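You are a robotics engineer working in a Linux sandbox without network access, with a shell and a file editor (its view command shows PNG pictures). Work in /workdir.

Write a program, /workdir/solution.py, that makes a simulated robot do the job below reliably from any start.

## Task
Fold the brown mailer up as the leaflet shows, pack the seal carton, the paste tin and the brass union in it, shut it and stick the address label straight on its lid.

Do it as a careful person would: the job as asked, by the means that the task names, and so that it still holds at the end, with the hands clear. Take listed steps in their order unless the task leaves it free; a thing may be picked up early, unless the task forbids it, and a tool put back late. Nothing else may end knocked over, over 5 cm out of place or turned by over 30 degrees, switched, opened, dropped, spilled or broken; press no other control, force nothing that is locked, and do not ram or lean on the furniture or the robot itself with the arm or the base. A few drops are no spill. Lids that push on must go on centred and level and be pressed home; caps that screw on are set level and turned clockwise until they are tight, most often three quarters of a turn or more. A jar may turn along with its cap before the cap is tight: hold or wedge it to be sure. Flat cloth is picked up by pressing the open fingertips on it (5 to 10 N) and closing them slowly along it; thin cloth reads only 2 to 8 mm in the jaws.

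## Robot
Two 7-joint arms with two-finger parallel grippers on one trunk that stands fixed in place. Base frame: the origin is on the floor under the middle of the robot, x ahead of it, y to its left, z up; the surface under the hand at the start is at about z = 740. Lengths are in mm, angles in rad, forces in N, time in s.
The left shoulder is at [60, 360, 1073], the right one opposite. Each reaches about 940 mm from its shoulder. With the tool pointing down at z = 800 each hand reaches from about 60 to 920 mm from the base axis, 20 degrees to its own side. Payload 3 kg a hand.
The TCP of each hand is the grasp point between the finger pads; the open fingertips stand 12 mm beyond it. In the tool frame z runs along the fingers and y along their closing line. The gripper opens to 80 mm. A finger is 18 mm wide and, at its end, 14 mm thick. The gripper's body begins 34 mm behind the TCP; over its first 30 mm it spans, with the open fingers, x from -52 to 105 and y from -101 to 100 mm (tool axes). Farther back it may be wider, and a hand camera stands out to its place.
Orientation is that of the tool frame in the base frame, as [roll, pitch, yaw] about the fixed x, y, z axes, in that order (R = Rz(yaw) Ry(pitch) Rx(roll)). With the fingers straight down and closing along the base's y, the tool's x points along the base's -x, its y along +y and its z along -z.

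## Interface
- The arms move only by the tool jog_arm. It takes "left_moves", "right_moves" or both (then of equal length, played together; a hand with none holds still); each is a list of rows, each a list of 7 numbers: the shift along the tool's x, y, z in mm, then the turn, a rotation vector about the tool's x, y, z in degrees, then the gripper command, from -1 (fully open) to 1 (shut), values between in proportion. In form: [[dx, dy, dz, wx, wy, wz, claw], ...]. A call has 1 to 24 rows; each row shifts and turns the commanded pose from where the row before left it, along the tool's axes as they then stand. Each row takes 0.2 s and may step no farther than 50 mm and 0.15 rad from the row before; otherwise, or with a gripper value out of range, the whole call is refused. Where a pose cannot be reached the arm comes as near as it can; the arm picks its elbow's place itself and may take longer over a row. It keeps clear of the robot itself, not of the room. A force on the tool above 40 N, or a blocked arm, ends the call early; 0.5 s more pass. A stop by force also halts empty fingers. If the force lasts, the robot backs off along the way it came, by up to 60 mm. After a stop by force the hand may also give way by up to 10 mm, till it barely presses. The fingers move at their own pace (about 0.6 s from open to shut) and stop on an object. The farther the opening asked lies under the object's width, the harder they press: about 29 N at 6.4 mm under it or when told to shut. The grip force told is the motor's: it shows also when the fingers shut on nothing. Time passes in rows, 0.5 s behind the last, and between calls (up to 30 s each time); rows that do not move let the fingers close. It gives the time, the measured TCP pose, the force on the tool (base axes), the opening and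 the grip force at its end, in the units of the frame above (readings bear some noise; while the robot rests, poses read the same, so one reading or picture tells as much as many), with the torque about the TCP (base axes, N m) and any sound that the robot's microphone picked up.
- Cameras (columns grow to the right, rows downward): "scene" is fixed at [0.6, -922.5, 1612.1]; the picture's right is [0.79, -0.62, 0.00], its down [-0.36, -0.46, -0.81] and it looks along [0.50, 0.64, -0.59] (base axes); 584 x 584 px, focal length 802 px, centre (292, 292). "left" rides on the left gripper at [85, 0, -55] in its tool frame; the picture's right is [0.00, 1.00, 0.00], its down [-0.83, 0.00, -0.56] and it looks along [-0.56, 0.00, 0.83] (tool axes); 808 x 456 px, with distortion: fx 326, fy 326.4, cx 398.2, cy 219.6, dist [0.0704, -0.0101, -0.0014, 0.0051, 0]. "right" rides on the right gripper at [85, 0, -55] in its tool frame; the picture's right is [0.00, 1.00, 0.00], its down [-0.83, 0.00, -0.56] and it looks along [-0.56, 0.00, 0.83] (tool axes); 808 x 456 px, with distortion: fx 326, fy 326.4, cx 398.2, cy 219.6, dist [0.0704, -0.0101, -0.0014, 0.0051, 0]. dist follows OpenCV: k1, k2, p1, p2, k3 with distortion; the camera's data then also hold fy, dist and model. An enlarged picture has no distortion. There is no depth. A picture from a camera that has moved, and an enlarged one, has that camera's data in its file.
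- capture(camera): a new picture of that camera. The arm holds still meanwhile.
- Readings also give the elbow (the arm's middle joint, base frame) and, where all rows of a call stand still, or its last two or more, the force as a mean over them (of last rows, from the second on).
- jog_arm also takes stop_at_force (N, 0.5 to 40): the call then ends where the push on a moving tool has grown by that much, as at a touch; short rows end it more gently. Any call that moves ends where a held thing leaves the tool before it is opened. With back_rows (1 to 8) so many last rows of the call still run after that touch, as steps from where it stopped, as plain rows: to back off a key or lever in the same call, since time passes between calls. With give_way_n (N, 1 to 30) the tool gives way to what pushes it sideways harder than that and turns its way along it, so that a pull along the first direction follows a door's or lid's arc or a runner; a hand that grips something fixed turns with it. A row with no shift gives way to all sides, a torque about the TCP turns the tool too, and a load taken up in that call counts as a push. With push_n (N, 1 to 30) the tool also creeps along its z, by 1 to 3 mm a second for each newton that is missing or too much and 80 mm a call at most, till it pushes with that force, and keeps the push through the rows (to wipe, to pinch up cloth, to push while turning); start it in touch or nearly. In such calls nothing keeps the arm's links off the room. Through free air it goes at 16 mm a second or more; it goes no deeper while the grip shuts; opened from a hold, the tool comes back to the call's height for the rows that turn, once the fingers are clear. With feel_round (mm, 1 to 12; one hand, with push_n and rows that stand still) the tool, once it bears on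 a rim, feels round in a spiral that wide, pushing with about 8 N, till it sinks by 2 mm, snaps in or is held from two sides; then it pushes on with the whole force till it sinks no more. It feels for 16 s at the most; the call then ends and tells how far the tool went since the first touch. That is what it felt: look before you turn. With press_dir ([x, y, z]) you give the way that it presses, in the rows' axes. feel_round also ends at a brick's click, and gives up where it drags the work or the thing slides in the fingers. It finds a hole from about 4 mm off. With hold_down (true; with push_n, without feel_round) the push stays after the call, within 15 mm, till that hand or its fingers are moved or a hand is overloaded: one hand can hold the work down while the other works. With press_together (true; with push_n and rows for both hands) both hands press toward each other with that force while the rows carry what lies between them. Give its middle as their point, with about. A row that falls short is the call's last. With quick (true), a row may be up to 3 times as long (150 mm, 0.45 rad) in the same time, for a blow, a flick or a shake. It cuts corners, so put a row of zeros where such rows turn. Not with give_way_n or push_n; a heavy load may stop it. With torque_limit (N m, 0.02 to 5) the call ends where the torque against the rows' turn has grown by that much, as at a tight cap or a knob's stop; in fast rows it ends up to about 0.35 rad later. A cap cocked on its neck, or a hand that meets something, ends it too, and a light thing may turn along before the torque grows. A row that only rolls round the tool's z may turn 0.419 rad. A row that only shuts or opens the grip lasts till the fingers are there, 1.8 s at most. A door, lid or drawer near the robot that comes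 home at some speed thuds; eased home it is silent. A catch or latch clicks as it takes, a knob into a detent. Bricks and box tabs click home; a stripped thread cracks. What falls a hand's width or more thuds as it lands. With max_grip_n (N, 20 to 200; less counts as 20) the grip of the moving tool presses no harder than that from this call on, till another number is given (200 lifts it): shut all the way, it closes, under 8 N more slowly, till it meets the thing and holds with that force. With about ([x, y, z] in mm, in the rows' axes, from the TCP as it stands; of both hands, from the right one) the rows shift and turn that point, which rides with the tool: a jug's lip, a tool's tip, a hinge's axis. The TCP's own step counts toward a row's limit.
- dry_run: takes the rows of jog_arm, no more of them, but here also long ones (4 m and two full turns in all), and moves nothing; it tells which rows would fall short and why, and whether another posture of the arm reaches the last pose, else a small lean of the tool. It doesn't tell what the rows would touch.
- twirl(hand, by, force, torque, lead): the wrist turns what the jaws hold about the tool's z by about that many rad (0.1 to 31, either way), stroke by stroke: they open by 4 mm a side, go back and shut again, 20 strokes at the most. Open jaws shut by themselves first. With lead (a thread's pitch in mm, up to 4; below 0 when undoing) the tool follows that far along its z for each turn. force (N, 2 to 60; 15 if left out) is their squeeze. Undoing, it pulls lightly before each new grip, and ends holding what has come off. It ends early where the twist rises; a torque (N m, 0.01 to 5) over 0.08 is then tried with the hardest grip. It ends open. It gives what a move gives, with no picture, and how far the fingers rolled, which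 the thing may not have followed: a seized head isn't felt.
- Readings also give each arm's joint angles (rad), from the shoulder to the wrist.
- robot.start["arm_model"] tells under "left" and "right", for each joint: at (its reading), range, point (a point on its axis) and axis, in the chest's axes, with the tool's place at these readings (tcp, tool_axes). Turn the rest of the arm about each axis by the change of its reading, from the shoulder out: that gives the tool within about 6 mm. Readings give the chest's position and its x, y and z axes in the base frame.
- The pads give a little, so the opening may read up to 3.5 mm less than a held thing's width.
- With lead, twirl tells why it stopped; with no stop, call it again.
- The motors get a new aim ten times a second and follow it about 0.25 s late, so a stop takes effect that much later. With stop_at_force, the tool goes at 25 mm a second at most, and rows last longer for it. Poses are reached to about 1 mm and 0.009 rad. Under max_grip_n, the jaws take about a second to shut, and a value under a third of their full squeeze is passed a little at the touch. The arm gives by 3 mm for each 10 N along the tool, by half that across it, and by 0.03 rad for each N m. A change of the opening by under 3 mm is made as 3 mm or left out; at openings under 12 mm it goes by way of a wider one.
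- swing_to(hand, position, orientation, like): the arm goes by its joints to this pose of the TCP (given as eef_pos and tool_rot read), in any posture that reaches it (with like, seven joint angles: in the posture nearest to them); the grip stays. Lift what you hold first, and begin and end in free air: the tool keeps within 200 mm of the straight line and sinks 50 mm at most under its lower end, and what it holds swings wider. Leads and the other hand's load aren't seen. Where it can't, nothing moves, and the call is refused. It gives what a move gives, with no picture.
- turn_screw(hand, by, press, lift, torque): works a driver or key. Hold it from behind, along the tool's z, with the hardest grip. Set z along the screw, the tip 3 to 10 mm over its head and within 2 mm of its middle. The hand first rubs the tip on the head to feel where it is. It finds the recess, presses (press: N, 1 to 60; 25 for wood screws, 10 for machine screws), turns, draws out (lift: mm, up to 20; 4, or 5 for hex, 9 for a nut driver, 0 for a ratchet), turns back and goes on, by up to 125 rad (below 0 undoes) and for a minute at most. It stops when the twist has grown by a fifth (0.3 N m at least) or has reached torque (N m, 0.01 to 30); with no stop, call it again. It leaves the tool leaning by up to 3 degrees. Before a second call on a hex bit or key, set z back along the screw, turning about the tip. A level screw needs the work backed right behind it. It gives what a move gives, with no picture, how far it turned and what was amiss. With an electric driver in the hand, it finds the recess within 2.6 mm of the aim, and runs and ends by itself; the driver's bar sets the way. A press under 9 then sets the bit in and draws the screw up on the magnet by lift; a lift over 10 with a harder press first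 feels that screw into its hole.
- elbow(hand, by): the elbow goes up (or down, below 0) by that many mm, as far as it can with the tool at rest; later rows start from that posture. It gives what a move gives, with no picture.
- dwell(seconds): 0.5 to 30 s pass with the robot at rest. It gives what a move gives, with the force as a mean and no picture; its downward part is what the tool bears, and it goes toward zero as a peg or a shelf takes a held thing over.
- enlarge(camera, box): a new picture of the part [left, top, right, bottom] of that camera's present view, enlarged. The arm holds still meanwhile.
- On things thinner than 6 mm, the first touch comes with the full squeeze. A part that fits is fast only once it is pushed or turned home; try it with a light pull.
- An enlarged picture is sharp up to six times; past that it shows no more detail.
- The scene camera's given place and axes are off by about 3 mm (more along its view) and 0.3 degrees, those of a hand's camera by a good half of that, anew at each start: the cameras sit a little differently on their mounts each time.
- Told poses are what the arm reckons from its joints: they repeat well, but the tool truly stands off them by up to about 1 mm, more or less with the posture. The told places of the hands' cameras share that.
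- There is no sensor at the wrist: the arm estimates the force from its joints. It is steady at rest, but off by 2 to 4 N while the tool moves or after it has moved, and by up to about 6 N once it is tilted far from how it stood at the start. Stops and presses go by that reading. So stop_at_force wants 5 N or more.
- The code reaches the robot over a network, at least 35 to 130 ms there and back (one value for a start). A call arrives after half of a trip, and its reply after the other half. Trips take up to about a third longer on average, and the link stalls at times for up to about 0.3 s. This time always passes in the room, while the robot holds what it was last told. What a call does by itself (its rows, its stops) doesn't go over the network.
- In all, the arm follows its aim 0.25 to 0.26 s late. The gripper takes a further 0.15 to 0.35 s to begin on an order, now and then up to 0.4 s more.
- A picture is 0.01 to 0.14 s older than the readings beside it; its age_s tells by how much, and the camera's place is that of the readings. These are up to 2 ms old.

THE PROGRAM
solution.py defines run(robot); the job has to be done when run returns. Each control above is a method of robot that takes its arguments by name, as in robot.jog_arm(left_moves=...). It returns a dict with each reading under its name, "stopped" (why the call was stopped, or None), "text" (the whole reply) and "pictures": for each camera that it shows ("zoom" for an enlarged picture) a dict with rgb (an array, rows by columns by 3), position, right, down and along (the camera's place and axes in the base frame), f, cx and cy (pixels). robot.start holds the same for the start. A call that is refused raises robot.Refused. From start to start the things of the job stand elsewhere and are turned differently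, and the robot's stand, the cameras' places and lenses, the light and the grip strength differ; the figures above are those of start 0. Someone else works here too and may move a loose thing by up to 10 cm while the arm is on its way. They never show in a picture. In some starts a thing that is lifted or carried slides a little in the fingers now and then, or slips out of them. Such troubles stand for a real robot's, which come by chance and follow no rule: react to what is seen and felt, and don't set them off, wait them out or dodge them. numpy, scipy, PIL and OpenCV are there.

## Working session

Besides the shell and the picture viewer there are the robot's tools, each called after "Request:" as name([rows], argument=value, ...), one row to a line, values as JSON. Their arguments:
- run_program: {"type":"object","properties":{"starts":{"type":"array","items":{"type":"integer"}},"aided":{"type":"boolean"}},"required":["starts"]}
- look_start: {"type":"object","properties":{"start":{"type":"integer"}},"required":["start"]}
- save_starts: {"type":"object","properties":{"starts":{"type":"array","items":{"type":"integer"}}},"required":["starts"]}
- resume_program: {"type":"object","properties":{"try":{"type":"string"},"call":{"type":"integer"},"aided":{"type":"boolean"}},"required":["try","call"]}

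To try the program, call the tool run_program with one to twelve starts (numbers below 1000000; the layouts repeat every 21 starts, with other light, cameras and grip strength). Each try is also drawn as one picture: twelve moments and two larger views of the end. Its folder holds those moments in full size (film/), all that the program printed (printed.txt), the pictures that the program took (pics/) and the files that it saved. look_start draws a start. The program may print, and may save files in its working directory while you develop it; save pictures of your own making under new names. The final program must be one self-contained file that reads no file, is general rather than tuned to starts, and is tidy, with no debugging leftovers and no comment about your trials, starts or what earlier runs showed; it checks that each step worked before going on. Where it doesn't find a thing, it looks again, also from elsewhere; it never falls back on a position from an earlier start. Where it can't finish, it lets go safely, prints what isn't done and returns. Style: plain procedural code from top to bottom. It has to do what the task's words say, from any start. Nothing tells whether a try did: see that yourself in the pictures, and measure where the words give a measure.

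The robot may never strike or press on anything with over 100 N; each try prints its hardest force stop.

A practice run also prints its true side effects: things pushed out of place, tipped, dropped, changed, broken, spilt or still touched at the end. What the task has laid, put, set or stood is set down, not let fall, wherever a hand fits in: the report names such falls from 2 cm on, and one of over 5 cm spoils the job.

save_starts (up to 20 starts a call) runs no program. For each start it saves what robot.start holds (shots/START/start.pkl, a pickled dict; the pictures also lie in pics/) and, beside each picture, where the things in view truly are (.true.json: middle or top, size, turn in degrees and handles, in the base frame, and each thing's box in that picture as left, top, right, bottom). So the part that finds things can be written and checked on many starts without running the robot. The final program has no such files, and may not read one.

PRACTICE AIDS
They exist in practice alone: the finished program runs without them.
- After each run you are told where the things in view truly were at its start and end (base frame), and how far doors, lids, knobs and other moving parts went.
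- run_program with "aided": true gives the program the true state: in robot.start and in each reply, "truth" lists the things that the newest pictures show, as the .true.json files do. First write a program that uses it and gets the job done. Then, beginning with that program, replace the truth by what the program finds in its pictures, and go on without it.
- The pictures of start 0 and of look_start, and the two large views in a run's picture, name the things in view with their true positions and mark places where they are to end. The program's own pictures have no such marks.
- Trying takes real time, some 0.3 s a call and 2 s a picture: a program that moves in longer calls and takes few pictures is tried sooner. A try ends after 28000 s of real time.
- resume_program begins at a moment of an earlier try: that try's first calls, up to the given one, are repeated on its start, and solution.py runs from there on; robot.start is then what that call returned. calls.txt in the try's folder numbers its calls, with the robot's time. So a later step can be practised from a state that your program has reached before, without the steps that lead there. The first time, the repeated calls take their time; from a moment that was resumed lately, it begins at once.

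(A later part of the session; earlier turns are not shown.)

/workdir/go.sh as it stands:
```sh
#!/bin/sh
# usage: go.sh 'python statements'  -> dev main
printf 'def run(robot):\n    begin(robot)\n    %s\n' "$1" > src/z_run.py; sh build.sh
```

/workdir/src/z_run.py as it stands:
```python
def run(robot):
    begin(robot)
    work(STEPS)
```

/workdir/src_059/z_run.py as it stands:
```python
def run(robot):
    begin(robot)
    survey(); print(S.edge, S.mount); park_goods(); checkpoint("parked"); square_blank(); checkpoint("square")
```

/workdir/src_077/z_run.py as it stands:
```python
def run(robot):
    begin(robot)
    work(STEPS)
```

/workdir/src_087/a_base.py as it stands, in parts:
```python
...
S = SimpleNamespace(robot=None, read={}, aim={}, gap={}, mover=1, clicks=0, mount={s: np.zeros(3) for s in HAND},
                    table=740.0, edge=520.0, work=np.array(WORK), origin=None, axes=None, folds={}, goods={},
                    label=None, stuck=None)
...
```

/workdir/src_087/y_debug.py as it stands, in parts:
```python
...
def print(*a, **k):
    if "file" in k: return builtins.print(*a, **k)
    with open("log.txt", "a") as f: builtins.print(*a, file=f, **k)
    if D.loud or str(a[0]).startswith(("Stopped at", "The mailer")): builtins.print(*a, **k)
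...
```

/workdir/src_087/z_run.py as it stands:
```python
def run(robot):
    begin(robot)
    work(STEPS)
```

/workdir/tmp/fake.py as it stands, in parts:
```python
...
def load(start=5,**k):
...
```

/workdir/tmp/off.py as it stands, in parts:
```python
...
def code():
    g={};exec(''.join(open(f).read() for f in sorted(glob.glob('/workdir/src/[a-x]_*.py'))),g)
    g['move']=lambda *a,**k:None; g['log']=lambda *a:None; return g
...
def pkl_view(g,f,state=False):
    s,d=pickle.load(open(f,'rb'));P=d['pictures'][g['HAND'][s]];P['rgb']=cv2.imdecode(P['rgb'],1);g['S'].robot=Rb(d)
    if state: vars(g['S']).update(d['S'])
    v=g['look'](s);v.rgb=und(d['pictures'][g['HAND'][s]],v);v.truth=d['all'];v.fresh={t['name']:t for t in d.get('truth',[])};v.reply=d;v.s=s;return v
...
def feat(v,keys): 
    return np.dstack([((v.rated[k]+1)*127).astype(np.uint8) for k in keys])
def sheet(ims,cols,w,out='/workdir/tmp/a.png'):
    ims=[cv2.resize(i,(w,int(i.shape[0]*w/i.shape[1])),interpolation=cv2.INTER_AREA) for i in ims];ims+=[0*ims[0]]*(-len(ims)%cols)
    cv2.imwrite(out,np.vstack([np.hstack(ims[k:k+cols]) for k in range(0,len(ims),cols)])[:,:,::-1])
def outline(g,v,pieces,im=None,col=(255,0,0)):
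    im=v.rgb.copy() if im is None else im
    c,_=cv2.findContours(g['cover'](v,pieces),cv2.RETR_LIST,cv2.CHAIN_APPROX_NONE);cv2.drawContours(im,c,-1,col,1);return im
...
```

```bash
cd /workdir; cat src/b_see.py src/c_find.py; cat src/y_debug.py
```

```text
# ---------------------------------------------------------------- seeing
# A thing is a list of convex pieces. It is found by moving its outline over the pictures till it covers as
# many pixels of its colour, and as few others, as it can.

def block(x, y, z):
    return np.array([(a, b, c) for a in x for b in y for c in z], float)


def prism(outline, low, high):
    return np.array([(x, y, z) for x, y in outline for z in (low, high)], float)


def placed(pieces, x, y, yaw, z=0.0):
    R = spin(Z, yaw)
    return [piece @ R.T + [x, y, S.table + z] for piece in pieces]


def cover(view, pieces):
    """The pixels of a view that these pieces cover."""
    mask = np.zeros(view.shape, np.uint8)
    for piece in pieces:
        q = (piece - view.position) @ view.lens
        if q[:, 2].max() > 20:
            u = np.clip(q[:, :2] / np.maximum(q[:, 2:], 20) * view.focal + view.centre, -8000, 8000)
            cv2.fillConvexPoly(mask, cv2.convexHull((u * 16).astype(np.int32)), 1, shift=4)
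    return mask


def robot_pieces(s):
    """What can hide things from a hand's camera: its own fingers, and the other hand with its forearm."""
    def fingers(side):
        half = opening(side) / 2
        return [prism([(-12, k * (half - 3)), (12, k * (half - 3))], 14, 14).tolist()
                + block((-12, 12), (k * (half - 3), k * (half + 17)), (-8, 14)).tolist()
                + block((-14, 14), (k * half, k * (half + 34)), (-36,)).tolist() for k in (1, -1)]

    (p, R), (q, Q) = measured(s), measured(-s)
    cube = block(*[(-1, 1)] * 3)
    hand = [block((-56, 25), (-105, 105), (-32, -110)), block((0, 114), (-18, 18), (-45, -110)),
            block((-60, 60), (-60, 60), (-110, -280))]
    forearm = np.vstack([q - 212 * Q[:, 2] + 95 * cube, S.read[HAND[-s] + "_elbow"] + 80 * cube])
    return ([np.array(piece) @ R.T + p for piece in fingers(s)]
            + [np.array(piece) @ Q.T + q for piece in fingers(-s) + hand] + [forearm])


def rate(value, low, high):
    return np.clip(2 * (value - low) / (high - low) - 1, -1, 1).astype(np.float32)


def look(s):
    """A picture from a hand's camera, with each pixel rated from -1 to 1 for the colours of the job."""
    move(s, still=1)
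    shot = note(S.robot.capture(camera=HAND[s]))["pictures"][HAND[s]]
    focal = np.array([shot["f"], shot.get("fy", shot["f"])])
    centre = np.array([shot["cx"], shot["cy"]]) - 0.5
    matrix = np.array([[focal[0], 0, centre[0]], [0, focal[1], centre[1]], [0, 0, 1]])
    rgb = np.dstack([shot["rgb"], np.ones(shot["rgb"].shape[:2])]).astype(np.float32)
    rgb = cv2.undistort(rgb, matrix, np.array(shot.get("dist", np.zeros(5)), float))
    view = SimpleNamespace(shape=rgb.shape[:2], focal=focal, centre=centre,
                           position=shot["position"] + measured(s)[1] @ S.mount[s],
                           lens=np.column_stack([shot["right"], shot["down"], shot["along"]]))
    rows, columns = np.indices(view.shape)
    rays = np.dstack([(columns - centre[0]) / focal[0], (rows - centre[1]) / focal[1], np.ones(view.shape)])
    rays = rays @ view.lens.T
    reach = (view.position[2] - S.table) / np.maximum(-rays[..., 2], 1e-3)
    view.ground = view.position[:2] + rays[..., :2] * reach[..., None]
    view.clear = (rgb[..., 3] > 0.99) & (cover(view, robot_pieces(s)) == 0)
    x, y = view.ground[..., 0], view.ground[..., 1]
    view.known = view.clear & (x > S.edge + 4) & (x < FAR) & (np.abs(y) < SIDE)

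    red, green, blue = cv2.GaussianBlur(rgb[..., :3], (0, 0), 0.7).transpose(2, 0, 1) + 6
    warm, gold = np.array([red - green, green - blue]) / np.clip(green / 105, 0.35, 1)
    bare = view.known & (green >= np.percentile(green[view.known], 35))
    bare &= (warm <= np.percentile(warm[bare], 10) + 9)
    warm, gold = warm - np.median(warm[bare]), gold - np.median(gold[bare])
    view.light = np.log(green / np.median(green[bare]))
    brown = min(np.median(np.append(warm[view.known & (warm > 8)], 20)), 24)
    card, yellow, glare = rate(warm, 0.25 * brown, 0.68 * brown), rate(gold - 0.8 * warm, 8, 24), rate(view.light, 0.08, 0.2)
    sheen = np.minimum(card, rate(view.light, -0.15, 0))
    view.rated = {"card": np.minimum(card, -yellow),
                  "blue": np.maximum(rate(-warm - gold, 15, 55), glare * 0.45 - 0.55),
                  "yellow": np.maximum(yellow, np.maximum(sheen, glare) * 0.45 - 0.55),
                  "brass": np.maximum(yellow, np.maximum(card, glare) * 0.45 - 0.55),
                  "dark": np.maximum(rate(view.light, -0.8, -1.3),
                                     np.minimum(rate(view.light, -0.1, -0.3), rate(-warm - gold, 6, 20))),
                  "white": rate(view.light, -0.38, -0.02)}
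    view.rated["paper"] = np.minimum(view.rated["white"], -card)
    seen = (view.rated["card"] > 0) & view.known
    view.rated["card"][binary_fill_holes(seen) & ~seen] = 1
    view.rated = {colour: rated * view.known for colour, rated in view.rated.items()}
    return view


def score(views, colour, pieces):
    masks = [cover(view, pieces) for view in views]
    return sum(cv2.mean(view.rated[colour], mask)[0] * cv2.countNonZero(mask) for view, mask in zip(views, masks))


def match(views, colour, pieces):
    """How much of what these pieces cover has their colour, from -1 to 1."""
    seen = sum(np.count_nonzero(cover(view, pieces) & view.known) for view in views)
    return score(views, colour, pieces) / (seen + 30)


def fit(merit, guesses, steps, tries=4):
    """The numbers with the highest merit, sought from the best few of some guesses."""
    def misfit(numbers):
        return -merit(*numbers)

    def refined(numbers, size):
        simplex = np.vstack([numbers, numbers + size * np.diag(steps)])
        return minimize(misfit, numbers, method="Nelder-Mead",
                        options={"initial_simplex": simplex, "xatol": 0.15, "fatol": 5, "maxfev": 70 * len(steps)}).x

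    best = min((refined(guess, 1.0) for guess in sorted(np.array(guesses, float), key=misfit)[:tries]), key=misfit)
    return refined(best, -0.4)


def calibrate(s, view):
    """Measure how far a hand's camera sits off its told place, by where it sees the black finger pads."""
    (p, R), half = measured(s), opening(s) / 2
    view.rated["pad"] = rate(view.light, -0.3, -0.8)
    profile = [(-8.2, -5), (10, -5), (-8.2, 8.7), (10, 8.7), (-3, 12.2), (3, 12.2)]
    pads = [np.array([(x, k * y, z) for x, z in profile for y in (half, half + 8.7)]) for k in (1, -1)]
    S.mount[s] += fit(lambda *shift: score([view], "pad", [(pad - shift) @ R.T + p for pad in pads]),
                      [(0, 0, 0)], (2, 2, 2))


def patches(views, colour, height, count):
    """Where the largest patches of a colour lie, taken at some height over the table."""
    found = []
    for view in views:
        mask = cv2.morphologyEx((view.rated[colour] > 0.2).astype(np.uint8), cv2.MORPH_OPEN, np.ones((3, 3)))
        _, labels, stats, _ = cv2.connectedComponentsWithStats(mask)
        for k in 1 + np.argsort(-stats[1:, cv2.CC_STAT_AREA])[:count]:
            ground = view.ground[labels == k]
            spot = (ground.min(0) + ground.max(0)) / 2
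            found.append(spot + (view.position[:2] - spot) * height / (view.position[2] - S.table))
    return found


def mailer(folds):
    """The mailer's panels in its own frame, with its creases at these angles. The bottom's own angle is how
    far the mailer has rocked back onto its lid."""
    def both(*half):
        return [*half, *[(-x, y) for x, y in half]]

    panels = [("bottom", None, (0, -1), -HALF, both((93.3, -HALF), (93.3, HALF))),
              ("front", "bottom", (0, -1), HALF, both((90, -HALF), (90, -112.5))),
              ("back", "bottom", (0, 1), HALF, both((90, HALF), (90, 111.8))),
              ("lid", "back", (0, 1), 111.8, both((82, 111.8), (82, 215.2))),
              ("tuck", "lid", (0, 1), 215.2, both((77, 215.2), (77, 249), (71, 260.5), (59, 266.5)))]
    ear = np.array([(90, 56.5), (90, 109.5), (114, 108), (139.5, 94), (139.5, 58)])
    wing = np.array([(82, 114), (82, 208.5), (131, 191), (131, 157), (115, 135), (105, 124), (95, 117)])
    for s, side in HAND.items():
        def strip(*corners):
            return [(s * x, k * y) for x, y in corners for k in (1, -1)]

        panels += [(side + " front ear", "front", (s, 0), 90, ear * (s, -1)),
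                   (side + " back ear", "back", (s, 0), 90, ear * (s, 1)),
                   (side + " wing", "lid", (s, 0), 82, wing * (s, 1)),
                   (side + " outer", "bottom", (s, 0), 93.3, strip((93.3, 55), (151.2, 55))),
                   (side + " top", side + " outer", (s, 0), 151.2, strip((151.2, 55), (158.1, 55))),
                   (side + " inner", side + " top", (s, 0), 158.1, strip((158.1, 51), (215.5, 48)))]
    frames, pieces = {None: (np.eye(3), np.zeros(3))}, []
    for name, parent, (x, y), distance, outline in panels:
        R, shift = frames[parent]
        T = spin((y, -x, 0), folds[name]) if name in folds else np.eye(3)
        crease = np.array([x * distance, y * distance, 1.5])
        frames[name] = R, shift = R @ T, shift + R @ (crease - T @ crease)
        pieces.append(prism(outline, 0, 3) @ R.T + shift)
    return pieces


# ---------------------------------------------------------------- finding the things

COLOUR = {"seal carton": "blue", "paste tin": "yellow", "brass union": "brass"}
MIDDLE = (0, 45, 0)                     # the middle of the flat blank, in its own frame


def find_edge(views):
    """How far ahead the table begins: where the dark floor gives way to its pale top."""
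    steps = []
    for view in views:
        x, y = view.ground[..., 0], view.ground[..., 1]
        for strip in range(-450, 450, 50):
            near = view.clear & (y >= strip) & (y < strip + 50) & (x >= 350) & (x < 590)
            bins = ((x[near] - 350) // 3).astype(int)
            count = np.bincount(bins, minlength=80)
            light = np.bincount(bins, np.clip(view.light[near], -0.8, 0), 80) / np.where(count, count, np.nan)
            rises = np.nan_to_num(np.convolve(light, [1, 1, 1, -1, -1, -1], "valid") / 3)
            if rises.max() > 0.25:
                steps.append(350 + 3 * (rises.argmax() + 3))
    return float(np.median(steps)) if len(steps) > 5 else None


def find_blank(views):
    flat = mailer(S.folds)
    spots = patches(views, "card", 0, 1)
    if spots:
        guesses = [(*(np.median(spots, 0) + (dx, dy) - MIDDLE[1] * unit(yaw + 90)), yaw)
                   for dx in range(-90, 61, 30) for dy in range(-90, 91, 30) for yaw in range(0, 360, 15)]
        pose = fit(lambda *pose: score(views, "card", placed(flat, *pose)), guesses, (25, 25, 8))
        log("blank", pose, match(views, "card", placed(flat, *pose)))
        if match(views, "card", placed(flat, *pose)) > 0.8:
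            place_mailer(*pose)
            return True
    return False


def find_mailer(views, expected):
    """Measure where the mailer lies and how far some of its creases are folded. A crease that the outline
    tells nothing about is taken to stand as expected."""
    names, hoped = list(expected), np.array(list(expected.values()), float)
    trust = np.array([3 if name.split()[0] in HAND.values() else 15 for name in names])

    def pieces(x, y, yaw, *angles):
        return placed(mailer({**S.folds, **dict(zip(names, angles))}), x, y, yaw)

    def merit(*numbers):
        return score(views, "card", pieces(*numbers)) - trust @ np.abs(numbers[3:] - hoped)

    best = max(([*(S.origin[:2] + (dx, dy)), heading(S.axes[:, 0]), *angles]
                for angles in (hoped, [S.folds.get(name, 0) for name in names])
                for dx in range(-100, 101, 25) for dy in range(-100, 101, 25)), key=lambda numbers: merit(*numbers))
    for _ in range(2):
        best[:3] = fit(lambda *pose: merit(*pose, *best[3:]), [best[:3]], (10, 10, 6))
        for k in range(3, len(best)):
            best[k] = max(range(-10, 126, 5), key=lambda angle: merit(*best[:k], angle, *best[k + 1:]))
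    best = fit(merit, [best], (2, 2, 1) + (5,) * len(names))
    log("mailer", best[:3], match(views, "card", pieces(*best)), dict(zip(names, best[3:])))
    if match(views, "card", pieces(*best)) < 0.85:
        return False
    place_mailer(*best[:3])
    S.folds.update(zip(names, best[3:]))
    return True


def good_shape(name):
    long, short = np.array(SIZE[name]) / 2
    if name == "paste tin":
        return prism([long * unit(a) for a in range(0, 360, 20)], 0, 17)
    if name == "brass union":
        return np.array([(x, *(9 * unit(a) + (0, 8.5))) for x in (-long, long) for a in range(0, 360, 60)])
    return block((-long, long), (-short, short), (0, 17))


def filled(view, colour, pieces):
    """Whether the outline of some pieces is filled with a colour, or with that colour and its glare."""
    rated = view.rated[colour][cover(view, pieces) > 0]
    return rated.size > 40 and np.mean((rated > -0.5) & (rated != 0)) > 0.62 and np.mean(rated > 0.2) > 0.06


def find_goods(views, near=(0, 0), within=np.inf):
    """The goods that these views show near some spot, each with its own spot and its turn. The union has the
    tin's colour and would fit inside it, so the tin is struck out before the union is sought."""
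    found = {}
    for name, colour in COLOUR.items():
        shape = good_shape(name)
        for view in views:
            view.rated[colour][np.linalg.norm(view.ground - near, axis=2) > within] = 0
        guesses = [(*spot, yaw) for spot in patches(views, colour, 10, 3)
                   for yaw in ([0] if name == "paste tin" else range(0, 180, 45))]
        if guesses:
            pose = fit(lambda *pose: score(views, colour, placed([shape], *pose)), guesses, (6, 6, 15), 6)
            if any(filled(view, colour, placed([shape], *pose)) for view in views):
                log(name, pose, match(views, colour, placed([shape], *pose)))
                found[name] = pose[:2], pose[2]
        if name == "paste tin" and name in {**S.goods, **found}:
            tin = placed([1.2 * shape - 2 * Z], *{**S.goods, **found}[name][0], 0)
            for view in views:
                view.rated["brass"][cover(view, tin) > 0] = -1
    return found


def find_label(views):
    """Find the middle of the label on its feeder, and the heading from its free end to its stuck end."""
    feeder, label = [block(*FEEDER)], [block((-37, 37), (-27, 27), (75,))]
    bare = [block((42, 100), (-54, 54), (74,))]

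    def merit(*pose):
        return score(views, "dark", placed(feeder, *pose)) + 2 * score(views, "white", placed(label, *pose))

    guesses = [(*(spot + (dx, dy) - 55 * unit(yaw)), yaw) for spot in patches(views, "dark", 60, 1)
               for dx in (-20, 0, 20) for dy in (-40, -20, 0, 20, 40) for yaw in range(-90, 91, 15)]
    if guesses:
        pose = fit(merit, guesses, (10, 10, 8), 6)
        log("label", pose, match(views, "white", placed(label, *pose)))
        if match(views, "dark", placed(bare, *pose)) > -0.3 and match(views, "white", placed(label, *pose)) > 0.6:
            S.label = pose
            return True
    return False


def look_ahead(s, x, y):
    rise(s, 260)
    travel(s, (np.array([x, y, S.table + 300]), upright((-1, 0)), OPEN))
    return look(s)


def choose_working_place():
    """The right hand needs room beside the mailer, so a feeder that stands close moves the work to the left."""
    x, y, _ = placed([block(*FEEDER)], *S.label)[0].T
    S.work[1] = np.clip(y[x < WORK[0] + 110].max(initial=-SIDE) + 400, WORK[1], WORK[1] + 65)


def survey():
    for s in HAND:
        calibrate(s, look_ahead(s, 470, 60 - s * 210))
    views = []
    for x, spread in ((470, 210), (660, 260), (430, 330), (580, 350)):
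        fresh = [look_ahead(s, x, 60 - s * spread) for s in HAND]
        edge = find_edge(views + fresh)
        if edge is not None and abs(edge - S.edge) > 6:
            S.edge = edge
            views, fresh = [], [look(s) for s in HAND]
        views += fresh
        S.goods = find_goods(views)
        if edge is not None and len(S.goods) == len(SIZE) and find_blank(views) and find_label(views):
            return choose_working_place()
    raise Failed("the table's edge, the blank, the three goods and the label were not all seen")


def look_from_side(s, height=250):
    pose = at(0, 25, height) + [0, -s * 200, 0], upright((0, -s)), OPEN
    rise(s, 130)
    travel(s, pose)
    swing(s, pose)
    return look(s)


def inspect(expected=None):
    """Look at the mailer from both sides, and again from higher up if that does not show it. The lid's wings
    show their angle only from above."""
    for height in (250, 340, 290):
        try:
            views = [look_ahead(-1, *S.origin[:2])] if any("wing" in name for name in expected or ()) else []
            views += [look_from_side(s, height) for s in (-1, 1)]
            if find_mailer(views, expected) if expected else find_blank(views):
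                return views
        except Stopped:
            free_hands()
    raise Failed("the mailer was lost from sight")


import pickle, builtins
def print(*a, **k):
    if "file" in k: return builtins.print(*a, **k)
    with open("log.txt", "a") as f: builtins.print(*a, file=f, **k)
    if D.loud or str(a[0]).startswith(("Stopped at", "The mailer")): builtins.print(*a, **k)
np.set_printoptions(precision=1, suppress=True, linewidth=200)
D = SimpleNamespace(truth={}, fresh={}, k=0, n=0, calls=-1, quiet=True, loud=False, fail=[], only=None)
_note = note
def note(reply):
    D.calls += 1
    if reply.get("truth"):
        D.fresh = {t["name"]: t for t in reply["truth"]}; D.truth.update(D.fresh)
    for l in reply.get("text", "").split("\n"):
        if l.startswith("heard"): print("   ", l)
    if "left_joint angles" in reply:
        with open("joints.txt", "a") as f: print("%.1f" % reply["time"], np.round(reply["left_joint angles"], 2).tolist(), np.round(reply["right_joint angles"], 2).tolist(), np.array(reply["left_wrist_force"]), np.array(reply["right_wrist_force"]), file=f)
    D.last = reply
    return _note(reply)
_look = look
def look(s):
    view = _look(s); D.k += 1
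    P = dict(D.last["pictures"][HAND[s]]); P["rgb"] = cv2.imencode(".png", np.ascontiguousarray(P["rgb"]))[1]
    pickle.dump((s, {**S.read, "pictures": {HAND[s]: P}, "all": dict(D.truth), "S": state()}), open("v%03d.pkl" % D.k, "wb"))
    return view
def state(): return {k: v for k, v in vars(S).items() if k not in ("robot", "read")}
def checkpoint(name):
    note(S.robot.dwell(seconds=0.5)) if 0 else move(1 if S.gap[1] > 1 else -1, still=1)
    pickle.dump((state(), D.truth, D.calls, D.k), open("cp_%s.pkl" % name.replace(" ", "_"), "wb")); print("== %s: call %d t=%.0f v%d" % (name, D.calls, S.read["time"], D.k))
def restore(robot, blob):
    st, D.truth, calls, D.k = pickle.loads(blob); vars(S).update(st); S.robot = robot; note(robot.start); D.calls = calls
def debug_stop(s, reply, p):
    known = ('time', 'left_', 'right_', 'chest', 'left joints', 'right joints', 'stop')
    print("  !!", HAND[s], "t=%.0f" % reply["time"], (reply["stopped"] or "")[:90], "err", measured(s)[0] - p,
          [l[55:170] for l in reply["text"].split("\n") if not l.startswith(known)], np.array(S.read[HAND[s] + "_joint angles"]))
def short(n): return n[13:].replace("right ", "R").replace("left ", "L").replace(" wall", "").replace("front", "f").replace("back", "b").replace(" ear", "E").replace("lid wing", "wing").replace("wall ", "")
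def angles(seen):
    if D.only: return " ".join("%s=%.0f" % (short(n), t["now"]) for n, t in sorted(seen.items()) if "now" in t and re.search(D.only, n))
    return " ".join("%s=%.0f" % (short(n), t["now"]) for n, t in sorted(seen.items()) if "now" in t and abs(t["now"]) > 1.5 and abs(t["now"] - 90) > (3.5 if "ear" in n or "inner" in n or "outer" in n or "top" in n else -1))
def report(tag, cams=("left", "right", "scene")):
    if tag in D.fail:
        D.fail.remove(tag); print("  forced stop at", tag); raise Stopped("forced")
    if D.quiet is True or (D.quiet and tag not in D.quiet): return
    seen = {}
    for c in cams:
        note(S.robot.capture(camera=c)); seen.update(D.fresh)
    m = D.truth["brown mailer"]
    print("%-14s t=%.0f" % (tag, S.read["time"]), angles(seen),
          "| d", (S.axes.T @ (np.array(m["centre"]) - S.origin)).round(), m["yaw"], m["tilt"], "L", (S.axes.T @ force(-1)).round(), "R", (S.axes.T @ force(1)).round(), "o %.0f %.0f" % (opening(-1), opening(1)))
show = report
def tname(n):
    side, _, part = n.partition(" ")
    return "brown mailer " + ({"front": "front wall", "back": "back wall", "lid": "lid", "tuck": "tuck flap", "bottom": "bottom"}[n] if not part else side + " " + {"wing": "lid wing", "outer": "outer wall", "inner": "inner wall", "top": "wall top"}.get(part, part))
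def log(tag, *a):
    if tag == "filled": return
    t = D.truth.get({"blank": "brown mailer", "mailer": "brown mailer", "label": "address label"}.get(tag, tag))
    if t is not None:
        e = np.array(a[0][:3]) - [*t["centre"][:2], t["yaw"] + 90 * (tag == "label")]; e[2] = wrap(e[2], 180 if tag in SIZE else 360) * (tag != "paste tin")
        if tag in SIZE and (tag not in D.fresh or a[1] < -0.05 or (abs(e) < 5).all()): return
        print("  %s t=%.0f" % (tag, S.read["time"]), np.array(a[0]).round(), "err", e, "%.2f" % a[1],
              *["%s=%.0f/%.0f" % (short(tname(n)), v, D.truth.get(tname(n), {}).get("now", 999)) for n, v in (a[2].items() if tag == "mailer" else [])])
    else: print("  %s t=%.0f" % (tag, S.read["time"]), *[np.round(x, 2) if isinstance(x, (float, np.ndarray)) else {k: round(v) for k, v in x.items()} if isinstance(x, dict) else x for x in a])
def begin(robot):
    S.robot = robot; note(robot.start)
    for s in HAND:
        S.aim[s] = measured(s); S.gap[s] = opening(s)
    place_mailer(*WORK, -90)
def dev_look(s):
    look_from_side(s); print("  raised:", angles(D.fresh), "d", (S.axes.T @ (np.array(D.truth["brown mailer"]["centre"]) - S.origin)).round(), D.truth["brown mailer"]["yaw"])
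```

```bash
cd /workdir; ./go.sh 'D.loud=True; work(STEPS[:2])'; tail -3 solution.py | cut -c1-200; ls runs | tail -12
```

```text
def run(robot):
    begin(robot)
    D.loud=True; work(STEPS[:2])
087_start3
087_start5
087_start8
087_start9
088_start1008
088_start1020
088_start1022
088_start1023
088_start1024
088_start1026
088_start1027
088_start1028
```

Request:
run_program(starts=[1020], aided=true)

```text
start 1020: the program ran to its end; ended at 119 s after 124 calls; force stops 0; side effects: none; picture: runs/089_start1020/film.png
truly, at the start (base frame, mm): brown mailer middle [631.0, -132.0, 741.0], turned 96.0 degrees; seal carton middle [495.0, 158.0, 748.0], turned 77.0 degrees; brown mailer inside top [627.0, -133.0, 743.0], turned 96.0 degrees; paste tin middle [661.0, 274.0, 748.0], turned -25.0 degrees; brass union middle [754.0, 260.0, 748.0], turned -170.0 degrees; address label middle [735.0, -439.0, 815.0], turned -68.0 degrees; brown mailer left back ear middle [562.0, -253.0, 741.0], turned to 0.0 degrees (shut 90.0, open 0.0); brown mailer left outer wall middle [644.0, -254.0, 741.0], turned to -0.0 degrees (shut 90.0, open 0.0); brown mailer left wall top middle [647.0, -286.0, 741.0], turned to 0.0 degrees (shut 90.0, open 0.0); brown mailer left inner wall middle [650.0, -318.0, 741.0], turned to 0.0 degrees (shut 90.0, open 0.0); brown mailer left lid wing middle [479.0, -252.0, 741.0], turned to 0.0 degrees (shut 90.0, open 0.0); brown mailer back wall middle [549.0, -141.0, 741.0], turned to -0.0 degrees (shut 90.0, open 0.0); brown mailer left front ear middle [724.0, -237.0, 741.0], turned to -0.0 degrees (shut 90.0, open 0.0); brown mailer right inner wall middle [612.0, 53.0, 741.0], turned to 0.0 degrees (shut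 90.0, open 0.0); brown mailer lid middle [469.0, -149.0, 741.0], turned to -0.0 degrees (shut 90.0, open 0.0); brown mailer right wall top middle [615.0, 22.0, 741.0], turned to 0.0 degrees (shut 90.0, open 0.0)
truly, at the end (base frame, mm): brown mailer middle [631.0, -132.0, 741.0], turned 96.0 degrees; seal carton middle [517.0, 106.0, 748.0], turned 77.0 degrees; brown mailer inside top [627.0, -133.0, 743.0], turned 96.0 degrees; paste tin middle [661.0, 274.0, 748.0], turned -25.0 degrees; brass union middle [754.0, 260.0, 748.0], turned -170.0 degrees; address label middle [735.0, -439.0, 815.0], turned -68.0 degrees; brown mailer left inner wall middle [650.0, -318.0, 741.0], turned to 0.0 degrees (shut 90.0, open 0.0); label feeder middle [777.0, -422.0, 777.0], turned -68.0 degrees; brown mailer left wall top middle [647.0, -286.0, 741.0], turned to 0.0 degrees (shut 90.0, open 0.0); brown mailer left outer wall middle [644.0, -254.0, 741.0], turned to -0.0 degrees (shut 90.0, open 0.0); brown mailer left back ear middle [562.0, -253.0, 741.0], turned to 0.0 degrees (shut 90.0, open 0.0); brown mailer left front ear middle [724.0, -237.0, 741.0], turned to -0.0 degrees (shut 90.0, open 0.0); brown mailer left lid wing middle [479.0, -252.0, 741.0], turned to 0.0 degrees (shut 90.0, open 0.0); brown mailer back wall middle [549.0, -141.0, 741.0], turned to -0.0 degrees (shut 90.0, open 0.0); brown mailer front wall middle [713.0, -124.0, 741.0], turned to 0.0 degrees (shut 90.0, open 0.0); brown mailer lid middle [469.0, -149.0, 741.0], turned to -0.0 degrees (shut 90.0, open 0.0)
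truly, parts that move: brown mailer left back ear turns from 90 (shut) to 0 (open) degrees: 0 at the start, 0 to 0 on the way, 0 at the end; brown mailer left outer wall turns from 90 (shut) to 0 (open) degrees: -0 at the start, -0 to -0 on the way, -0 at the end; brown mailer left wall top turns from 90 (shut) to 0 (open) degrees: 0 at the start, 0 to 0 on the way, 0 at the end; brown mailer left inner wall turns from 90 (shut) to 0 (open) degrees: 0 at the start, 0 to 0 on the way, 0 at the end; brown mailer left lid wing turns from 90 (shut) to 0 (open) degrees: 0 at the start, 0 to 0 on the way, 0 at the end; brown mailer back wall turns from 90 (shut) to 0 (open) degrees: -0 at the start, -0 to -0 on the way, -0 at the end; brown mailer left front ear turns from 90 (shut) to 0 (open) degrees: -0 at the start, -0 to -0 on the way, -0 at the end; brown mailer right inner wall turns from 90 (shut) to 0 (open) degrees: 0 at the start, 0 to 0 on the way, 0 at the end
  blank t=14 [ 631. -133.   96.] err [ 0.4 -1.3 -0.3] 0.97
  label t=14 [421. 123. 180.] err [-313.8  562.   157.5] 0.80
== survey: call 21 t=17 v6
Stopped at setting the goods aside: the goods could not be cleared from the blank's way. Not done: setting the goods aside.
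```

```bash
cd /workdir; cat tmp/off.py; ls runs/089_start1020 | head -40; ls runs/089_start1020/pics | head; ls shots | wc -l; ls tmp | head -80
```

```text
"offline vision helper: feeds saved pictures to look()"
import sys,glob,json,pickle,cv2,numpy as np
from scipy.spatial.transform import Rotation as Rot
sys.path.insert(0,'/workdir/tmp')
np.set_printoptions(precision=1,suppress=True,linewidth=200)
def code():
    g={};exec(''.join(open(f).read() for f in sorted(glob.glob('/workdir/src/[a-x]_*.py'))),g)
    g['move']=lambda *a,**k:None; g['log']=lambda *a:None; return g
class Rb:
    def __init__(s,d): s.d=d
    def capture(s,camera): return s.d
def pkl_view(g,f,state=False):
    s,d=pickle.load(open(f,'rb'));P=d['pictures'][g['HAND'][s]];P['rgb']=cv2.imdecode(P['rgb'],1);g['S'].robot=Rb(d)
    if state: vars(g['S']).update(d['S'])
    v=g['look'](s);v.rgb=und(d['pictures'][g['HAND'][s]],v);v.truth=d['all'];v.fresh={t['name']:t for t in d.get('truth',[])};v.reply=d;v.s=s;return v
def und(P,v):
    K=np.array([[v.focal[0],0,v.centre[0]],[0,v.focal[1],v.centre[1]],[0,0,1]]);return cv2.undistort(np.ascontiguousarray(P['rgb']),K,np.array(P['dist']))
def feat(v,keys): 
    return np.dstack([((v.rated[k]+1)*127).astype(np.uint8) for k in keys])
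def sheet(ims,cols,w,out='/workdir/tmp/a.png'):
    ims=[cv2.resize(i,(w,int(i.shape[0]*w/i.shape[1])),interpolation=cv2.INTER_AREA) for i in ims];ims+=[0*ims[0]]*(-len(ims)%cols)
    cv2.imwrite(out,np.vstack([np.hstack(ims[k:k+cols]) for k in range(0,len(ims),cols)])[:,:,::-1])
def outline(g,v,pieces,im=None,col=(255,0,0)):
    im=v.rgb.copy() if im is None else im
    c,_=cv2.findContours(g['cover'](v,pieces),cv2.RETR_LIST,cv2.CHAIN_APPROX_NONE);cv2.drawContours(im,c,-1,col,1);return im
RUNS=sorted(glob.glob('/workdir/runs/055_*'))
calls.txt
cp_survey.pkl
film
film.png
joints.txt
log.txt
pics
printed.txt
solution.py
v001.pkl
v002.pkl
v003.pkl
v004.pkl
v005.pkl
v006.pkl
v007.pkl
v008.pkl
v009.pkl
v010.pkl
v011.pkl
v012.pkl
v013.pkl
v014.pkl
v015.pkl
v016.pkl
v017.pkl
v018.pkl
v019.pkl
v020.pkl
v021.pkl
v022.pkl
v023.pkl
v024.pkl
v025.pkl
v026.pkl
v027.pkl
000_left.json
000_left.png
000_right.json
000_right.png
000_scene.json
000_scene.png
004_right.json
004_right.png
009_left.json
009_left.png
24
a.png
arm.py
b.png
body.py
call.sh
e1.py
fake.py
final_088.py
fix055.py
geo.py
hv.py
jt.py
lay.py
lf.py
mont.py
o0.txt
o1.txt
odd.sh
off.py
rect.py
sc0.png
sc1.png
sc2.png
sc3.png
sub.py
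t1.py
t10.py
t2.py
t3.py
t4.py
t5.py
t6.py
t7.py
t8.py
t9.py
v1.py
v10.py
v11.py
v12.py
v13.py
v14.py
v15.py
v2.py
v3.py
v4.py
v5.py
v6.py
v7.py
v8.py
v9.py
z_drag.py
z_label.py
```

```bash
cd /workdir; cat > tmp/v16.py <<'E'
from off import *
g=code();S=g['S']
run=sys.argv[1]
st=pickle.load(open(f'/workdir/runs/{run}/cp_survey.pkl','rb'))[0]
vars(S).update(st)
print(S.edge,S.label,S.mount)
V=[pkl_view(g,f'/workdir/runs/{run}/v00{k}.pkl') for k in (5,6)]
ims=[]
for v in V:
    im=outline(g,v,g['placed']([g['block'](*g['FEEDER'])],*S.label))
    ims+=[im,feat(v,['dark','white','blue'])]
sheet(ims,2,700)
P=g['placed'];B=g['block']
for v in V:
  print(g['patches']([v],'dark',60,3))
print(g['match'](V,'dark',P([B((42,100),(-54,54),(74,))],*S.label)))
E
cd tmp; python3 v16.py 089_start1020
```

```text
428.0 [421.2 123.  179.5] {1: array([-0.7, -0.6, -2.5]), -1: array([-2.6,  1.3,  3.3])}
[array([475.6, 112.6]), array([ 692.2, -392.1]), array([495. , 130.3])]
[array([478. , 175.3]), array([502.4, 479.9]), array([679.9, 258.9])]
0.0
```

View /workdir/tmp/a.png

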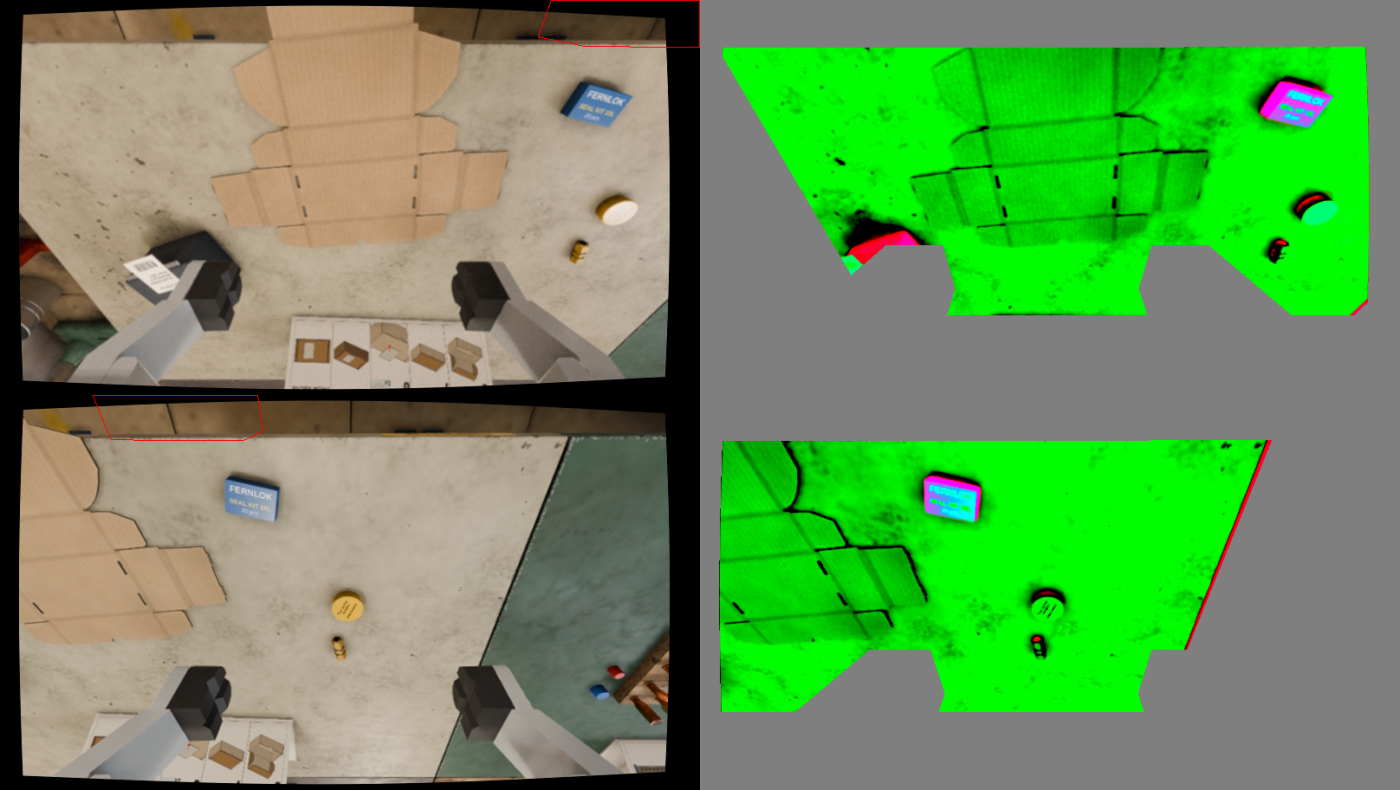

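```bash
cd /workdir; cat src/h_label.py; cat > tmp/v17.py <<'E'
from off import *
import os,multiprocessing as mp
def one(run):
    g=code();S=g['S'];P=g['placed'];B=g['block']
    st,truth,calls,k=pickle.load(open(f'{run}/cp_survey.pkl','rb'))
    for key in ('edge','mount'): setattr(S,key,st[key])
    fs=[f'{run}/v{j:03d}.pkl' for j in range(5,k+1)]
    if not fs or not all(map(os.path.exists,fs)): return run+' none'
    out=[]
    V=[]
    for n in range(0,len(fs),2):
        V+=[pkl_view(g,f) for f in fs[n:n+2]]
        S.label=None
        rec=[]
        g['log']=lambda *a: rec.append(a)
        ok=g['find_label'](V)
        pose=rec[-1][1]; t=truth.get('address label')
        e=np.array(pose)-[*t['centre'][:2],t['yaw']+90] if t else np.zeros(3)
        e[2]=g['wrap'](e[2])
        F=P([B(*g['FEEDER'])],*pose); bare=P([B((42, 100), (-54, 54), (74,))],*pose); L=P([B((-37, 37), (-27, 27), (75,))],*pose)
        share=lambda pcs:max(np.count_nonzero(g['cover'](v,pcs)&v.known)/max(1,np.count_nonzero(g['cover'](v,pcs))) for v in V)
        out.append('%s err %s F %.2f bare %.2f white %.2f | seen F %.2f bare %.2f L %.2f | score %.0f'%(ok,e,g['match'](V,'dark',F),g['match'](V,'dark',bare),g['match'](V,'white',L),share(F),share(bare),share(L),g['score'](V,'dark',F)))
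    return os.path.basename(run)+' '+'\n      '.join(out)
runs=[os.path.dirname(f) for f in sorted(glob.glob('/workdir/runs/*/cp_survey.pkl'))]
with mp.Pool(4) as p:
    for r in p.imap(one,runs): print(r)
E
cd tmp; nproc; time python3 v17.py 2>&1 | tail -120
```

```text
# ---------------------------------------------------------------- the label

SLANT = 38.0                            # how far the fingers point down while they hold the label
DROOP = 3.5                             # how much farther the label hangs down from them
BEYOND = 25.0                           # how far the middle of the held label should lie beyond the fingertips
PEELING = (1.3, 1.2, -1.3, 2.5, 2.4, 1.4, -3.5)     # the arm's postures for so slanted a hand: at the feeder,
LAYING = (1.7, 1.0, -0.9, 1.9, -0.6, 0.2, 0.3)      # with the wrist turned over, and at the mailer


def label_hold(point, along, gap):
    """The right hand's pose with its fingertips at a point, pointing along a heading and closing from above."""
    R = spin(np.cross([*unit(along), 0], Z), 90 - SLANT) @ upright(unit(along - 90))
    return point - TIP * R[:, 2], R, gap


def seek_label():
    """Measure the label on its feeder from close by; if it is not there, look for it from farther off."""
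    back, height = 30, 190
    for farther in (60, 140, 0, 100):
        spot = S.label[:2]
        pose = np.array([*(spot - back * unit(S.label[2])), S.table + height]), upright((-1, 0)), OPEN
        rise(1, 190)
        travel(1, pose)
        swing(1, pose)
        found = find_label([look(1)])
        if found and height == 190 and np.linalg.norm(S.label[:2] - spot) < 25:
            return
        back, height = (30, 190) if found else (farther, 300)
    raise Failed("the label was not seen on its feeder")


def peel_label():
    along = S.label[2]
    ahead = np.append(unit(along), 0)
    end = np.append(S.label[:2], S.table + 81) - 21 * ahead
    above = label_hold(end - 50 * ahead + 110 * Z, along, 34)
    swing(1, above, PEELING)
    move(1, above, label_hold(end - 35 * ahead, along, 34))
    move(1, label_hold(end, along, 34), step=10)
    move(1, (None, None, 0), still=5)
    show("grip")
    move(1, *[label_hold(end + 11 * k * Z + 0.6 * k * k * ahead, along, 0) for k in (1, 2, 3, 4)], step=3)
    move(1, (S.aim[1][0] + 30 * Z,), step=8)
    rise(1, 210)
    show("free")


def over_lid(y, z, gap=0, lie=(0, BEYOND, 0)):
    """The pose that holds the label over the lid, whichever way it lies in the fingers."""
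    p, R, _ = label_hold(at(0, y, LID_TOP + z), heading(S.axes[:, 1]), gap)
    Q = R @ spin(Y, -lie[2])
    return p + (TIP + BEYOND) * R[:, 2] - Q @ [lie[0], 0, TIP + lie[1]], Q, gap


def label_lie():
    """How the label lies in the fingers, seen face on against the lid: across them, beyond their tips, and turned."""
    def held(across, beyond, turn):
        sheet = block((-27, 27), (0,), (-37, 37)) @ spin(Y, turn).T + [across, 0, beyond]
        return [(sheet @ spin(X, -DROOP).T + TIP * Z) @ R.T + p]

    aside(-1, tool((0, 1)), OPEN)
    swing(1, over_lid(15, 170), LAYING)
    move(1, over_lid(15, 170), over_lid(15, 90), step=25)
    move(1, over_lid(15, 58), step=10)
    p, R = measured(1)
    for x, y in ((-60, 110), (-130, 90)):
        rise(-1, 260)
        travel(-1, tips((x, y, 260), tool((0, 1)), OPEN))
        view = look(-1)
        lie = fit(lambda *lie: score([view], "paper", held(*lie)), [(0, BEYOND, 0)], (4, 4, 5))
        log("lie", lie, match([view], "paper", held(*lie)), R.T @ (D.truth["address label"]["centre"] - p) - TIP * Z, D.truth["address label"]["yaw"] - heading(S.axes[:, 0]))
        if match([view], "paper", held(*lie)) > 0.4 and np.all(np.abs(lie - (0, BEYOND, 0)) < (20, 15, 25)):
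            return lie
    raise Stopped("the label is not in the fingers")


def lay_label(lie):
    """Lay the label down from its far end, pin it there with the left hand and draw the right one out."""
    def held(*way):
        return [over_lid(*point, lie=lie) for point in way]

    pin = tips((-8, 22, LID_TOP + 12), tool((-1, 0), (-35, 12)), 70, (0, -1), THICK / 2)
    move(-1, (at(-290, 60, 260),))
    aside(-1, pin[1], 70)
    move(1, *held((-11, 46)), step=10)
    with suppress(Stopped):
        move(1, *held((-11, 39), (-16, 32), (-21, 22), (-24, 13)), step=2)
    show("low")
    move(-1, drawn_back(pin, 70), drawn_back(pin, 15))
    move(-1, (pin[0] - 9 * Z,), step=3)
    move(-1, (pin[0] - 12 * Z,), step=1)
    show("pinned")
    move(1, *held((-24, 13, 8)), still=3)
    move(1, *held((-33, 15, 10), (-52, 15, 12)), step=2)
    show("back")
    move(1, *held((-75, 35, 12)), step=10)
    move(-1, (pin[0] + 10 * Z,), step=5)
    back_off(-1, 70)
    aside(-1)
    move(1, *held((-75, 150, 12)))
    swing(1, (at(200, 25, 250), tool((1, 0))))
    show("off")


def label_on_lid():
    """Measure where the label lies on the lid and how far it is turned there."""
    def stuck(x, y, turn):
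        return placed([block((-27, 27), (-37, 37), (LID_TOP,))], *at(x, y, 0)[:2], heading(S.axes[:, 0]) + turn)

    views = inspect(dict(lid=90))
    S.stuck = fit(lambda *lie: score(views, "paper", stuck(*lie)), [(x, 0, 0) for x in range(-40, 41, 20)], (5, 5, 5))
    log("on lid", S.stuck, match(views, "paper", stuck(*S.stuck)), S.axes.T @ (D.truth["address label"]["centre"] - S.origin), D.truth["address label"]["yaw"] - D.truth["brown mailer"]["yaw"])
    return match(views, "paper", stuck(*S.stuck)) > 0.5


def smooth_label():
    """Press the label on all over."""
    def over(y, gap, z):
        return tips((S.stuck[0], S.stuck[1] + y, LID_TOP + z), tool((0, -1)), gap)

    aside(-1)
    travel(1, over(28, NARROW, 60))
    for gap, row in ((NARROW, (28, 10, -9, -27)), (26, (-27, -9, 10, 28))):
        for y in row:
            move(1, over(y, gap, 10), step=15)
            move(1, over(y, gap, 3), step=4)
            press(1, 8)
            back_off(1, 10)
    show("smooth")
    aside(1)
    if not label_on_lid() or np.any(np.abs(S.stuck) > (20, 14, 6)):
        raise Failed("the label does not lie straight on the middle of the lid")


def stick_label():
    for _ in range(3):
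        try:
            seek_label()
            peel_label()
            if not any(find_mailer([look_from_side(-1, height)], dict(lid=90)) for height in (250, 340)):
                raise Failed("the mailer was lost from sight")
            checkpoint("peeled")
            lay_label(label_lie())
        except Stopped:
            free_hands()
        if label_on_lid():
            return
    raise Failed("the label could not be brought onto the lid")
2
078_start0 False err [-3.5 -1.5 -1.1] F 0.96 bare 0.69 white 0.00 | seen F 0.51 bare 0.04 L 0.00 | score 3868
      True err [-0.  -0.6 -0.8] F 0.55 bare 0.98 white 0.95 | seen F 0.93 bare 0.81 L 1.00 | score 8078
078_start12 True err [-1.  -3.4 -0.2] F 0.57 bare 0.00 white 0.83 | seen F 0.22 bare 0.00 L 0.24 | score 1128
078_start13 True err [ 0.8 -0.2 -0.3] F 0.44 bare 0.99 white 0.95 | seen F 1.00 bare 1.00 L 1.00 | score 5951
078_start17 True err [-1.   1.2  0.3] F 0.38 bare 0.00 white 0.92 | seen F 0.68 bare 0.00 L 0.91 | score 2504
078_start7 True err [ 1.6 -1.1  0.5] F 0.69 bare 0.97 white 0.95 | seen F 0.93 bare 0.87 L 1.00 | score 9186
080_start0 False err [-4.1 -2.5 -0.2] F 0.96 bare 0.71 white 0.00 | seen F 0.50 bare 0.05 L 0.00 | score 3812
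      True err [ 0.4 -0.8 -0.6] F 0.55 bare 0.98 white 0.95 | seen F 0.92 bare 0.80 L 1.00 | score 7986
080_start12 True err [-0.8 -3.8 -0.4] F 0.57 bare 0.00 white 0.84 | seen F 0.22 bare 0.00 L 0.24 | score 1119
080_start13 True err [ 1.1 -0.2 -0.2] F 0.43 bare 0.99 white 0.96 | seen F 1.00 bare 1.00 L 1.00 | score 5900
080_start17 True err [-0.6  1.3 -0. ] F 0.38 bare 0.00 white 0.92 | seen F 0.68 bare 0.00 L 0.91 | score 2477
080_start7 True err [ 0.9 -0.7  0.5] F 0.68 bare 0.96 white 0.93 | seen F 0.94 bare 0.88 L 1.00 | score 9249
083_start1 True err [-0.7  0.3  0.4] F 0.44 bare 0.94 white 0.91 | seen F 0.69 bare 0.18 L 0.82 | score 3290
083_start13 True err [ 1.  -0.2 -0.1] F 0.44 bare 0.99 white 0.95 | seen F 1.00 bare 1.00 L 1.00 | score 5926
083_start2 True err [-0.8 -2.   0.9] F 0.52 bare 0.97 white 0.93 | seen F 0.78 bare 0.32 L 0.99 | score 4359
083_start3 True err [-1.7  0.2 -0.2] F 0.83 bare 0.97 white 0.90 | seen F 0.68 bare 0.59 L 0.39 | score 8068
083_start4 False err [-5.7 -1.2 -2.1] F 0.96 bare 0.91 white 0.00 | seen F 0.44 bare 0.15 L 0.00 | score 4264
      True err [-2.7 -1.5  0.7] F 0.71 bare 0.99 white 0.97 | seen F 1.00 bare 1.00 L 1.00 | score 12142
083_start6 True err [-0.9  0.4  0.7] F 0.68 bare 0.94 white 0.93 | seen F 0.97 bare 0.96 L 1.00 | score 10217
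087_start10 True err [-0.2 -1.7 -0.7] F 0.28 bare 0.95 white 0.95 | seen F 0.76 bare 0.22 L 1.00 | score 2222
087_start11 True err [-0.5  1.  -0.1] F 0.53 bare 0.97 white 0.96 | seen F 0.92 bare 0.74 L 1.00 | score 7009
087_start3 True err [-1.7  0.3 -0.4] F 0.83 bare 0.97 white 0.91 | seen F 0.68 bare 0.60 L 0.39 | score 8064
087_start5 True err [-2.1  0.3 -0. ] F 0.50 bare 0.59 white 0.82 | seen F 0.78 bare 0.25 L 1.00 | score 5772
087_start8 True err [-1.5 -1.   1.8] F 0.57 bare 0.99 white 0.92 | seen F 0.95 bare 0.87 L 1.00 | score 6588
087_start9 True err [0.5 0.2 0.4] F 0.83 bare 0.98 white 0.88 | seen F 0.74 bare 0.72 L 0.43 | score 7761
      True err [ 0.2 -0.7  0.3] F 0.69 bare 0.99 white 0.97 | seen F 1.00 bare 1.00 L 1.00 | score 16308
089_start1020 True err [-313.8  562.   157.5] F -0.58 bare 0.00 white 0.80 | seen F 0.00 bare 0.00 L 0.46 | score -42
real	0m12.368s
user	0m22.513s
sys	0m0.612s
```

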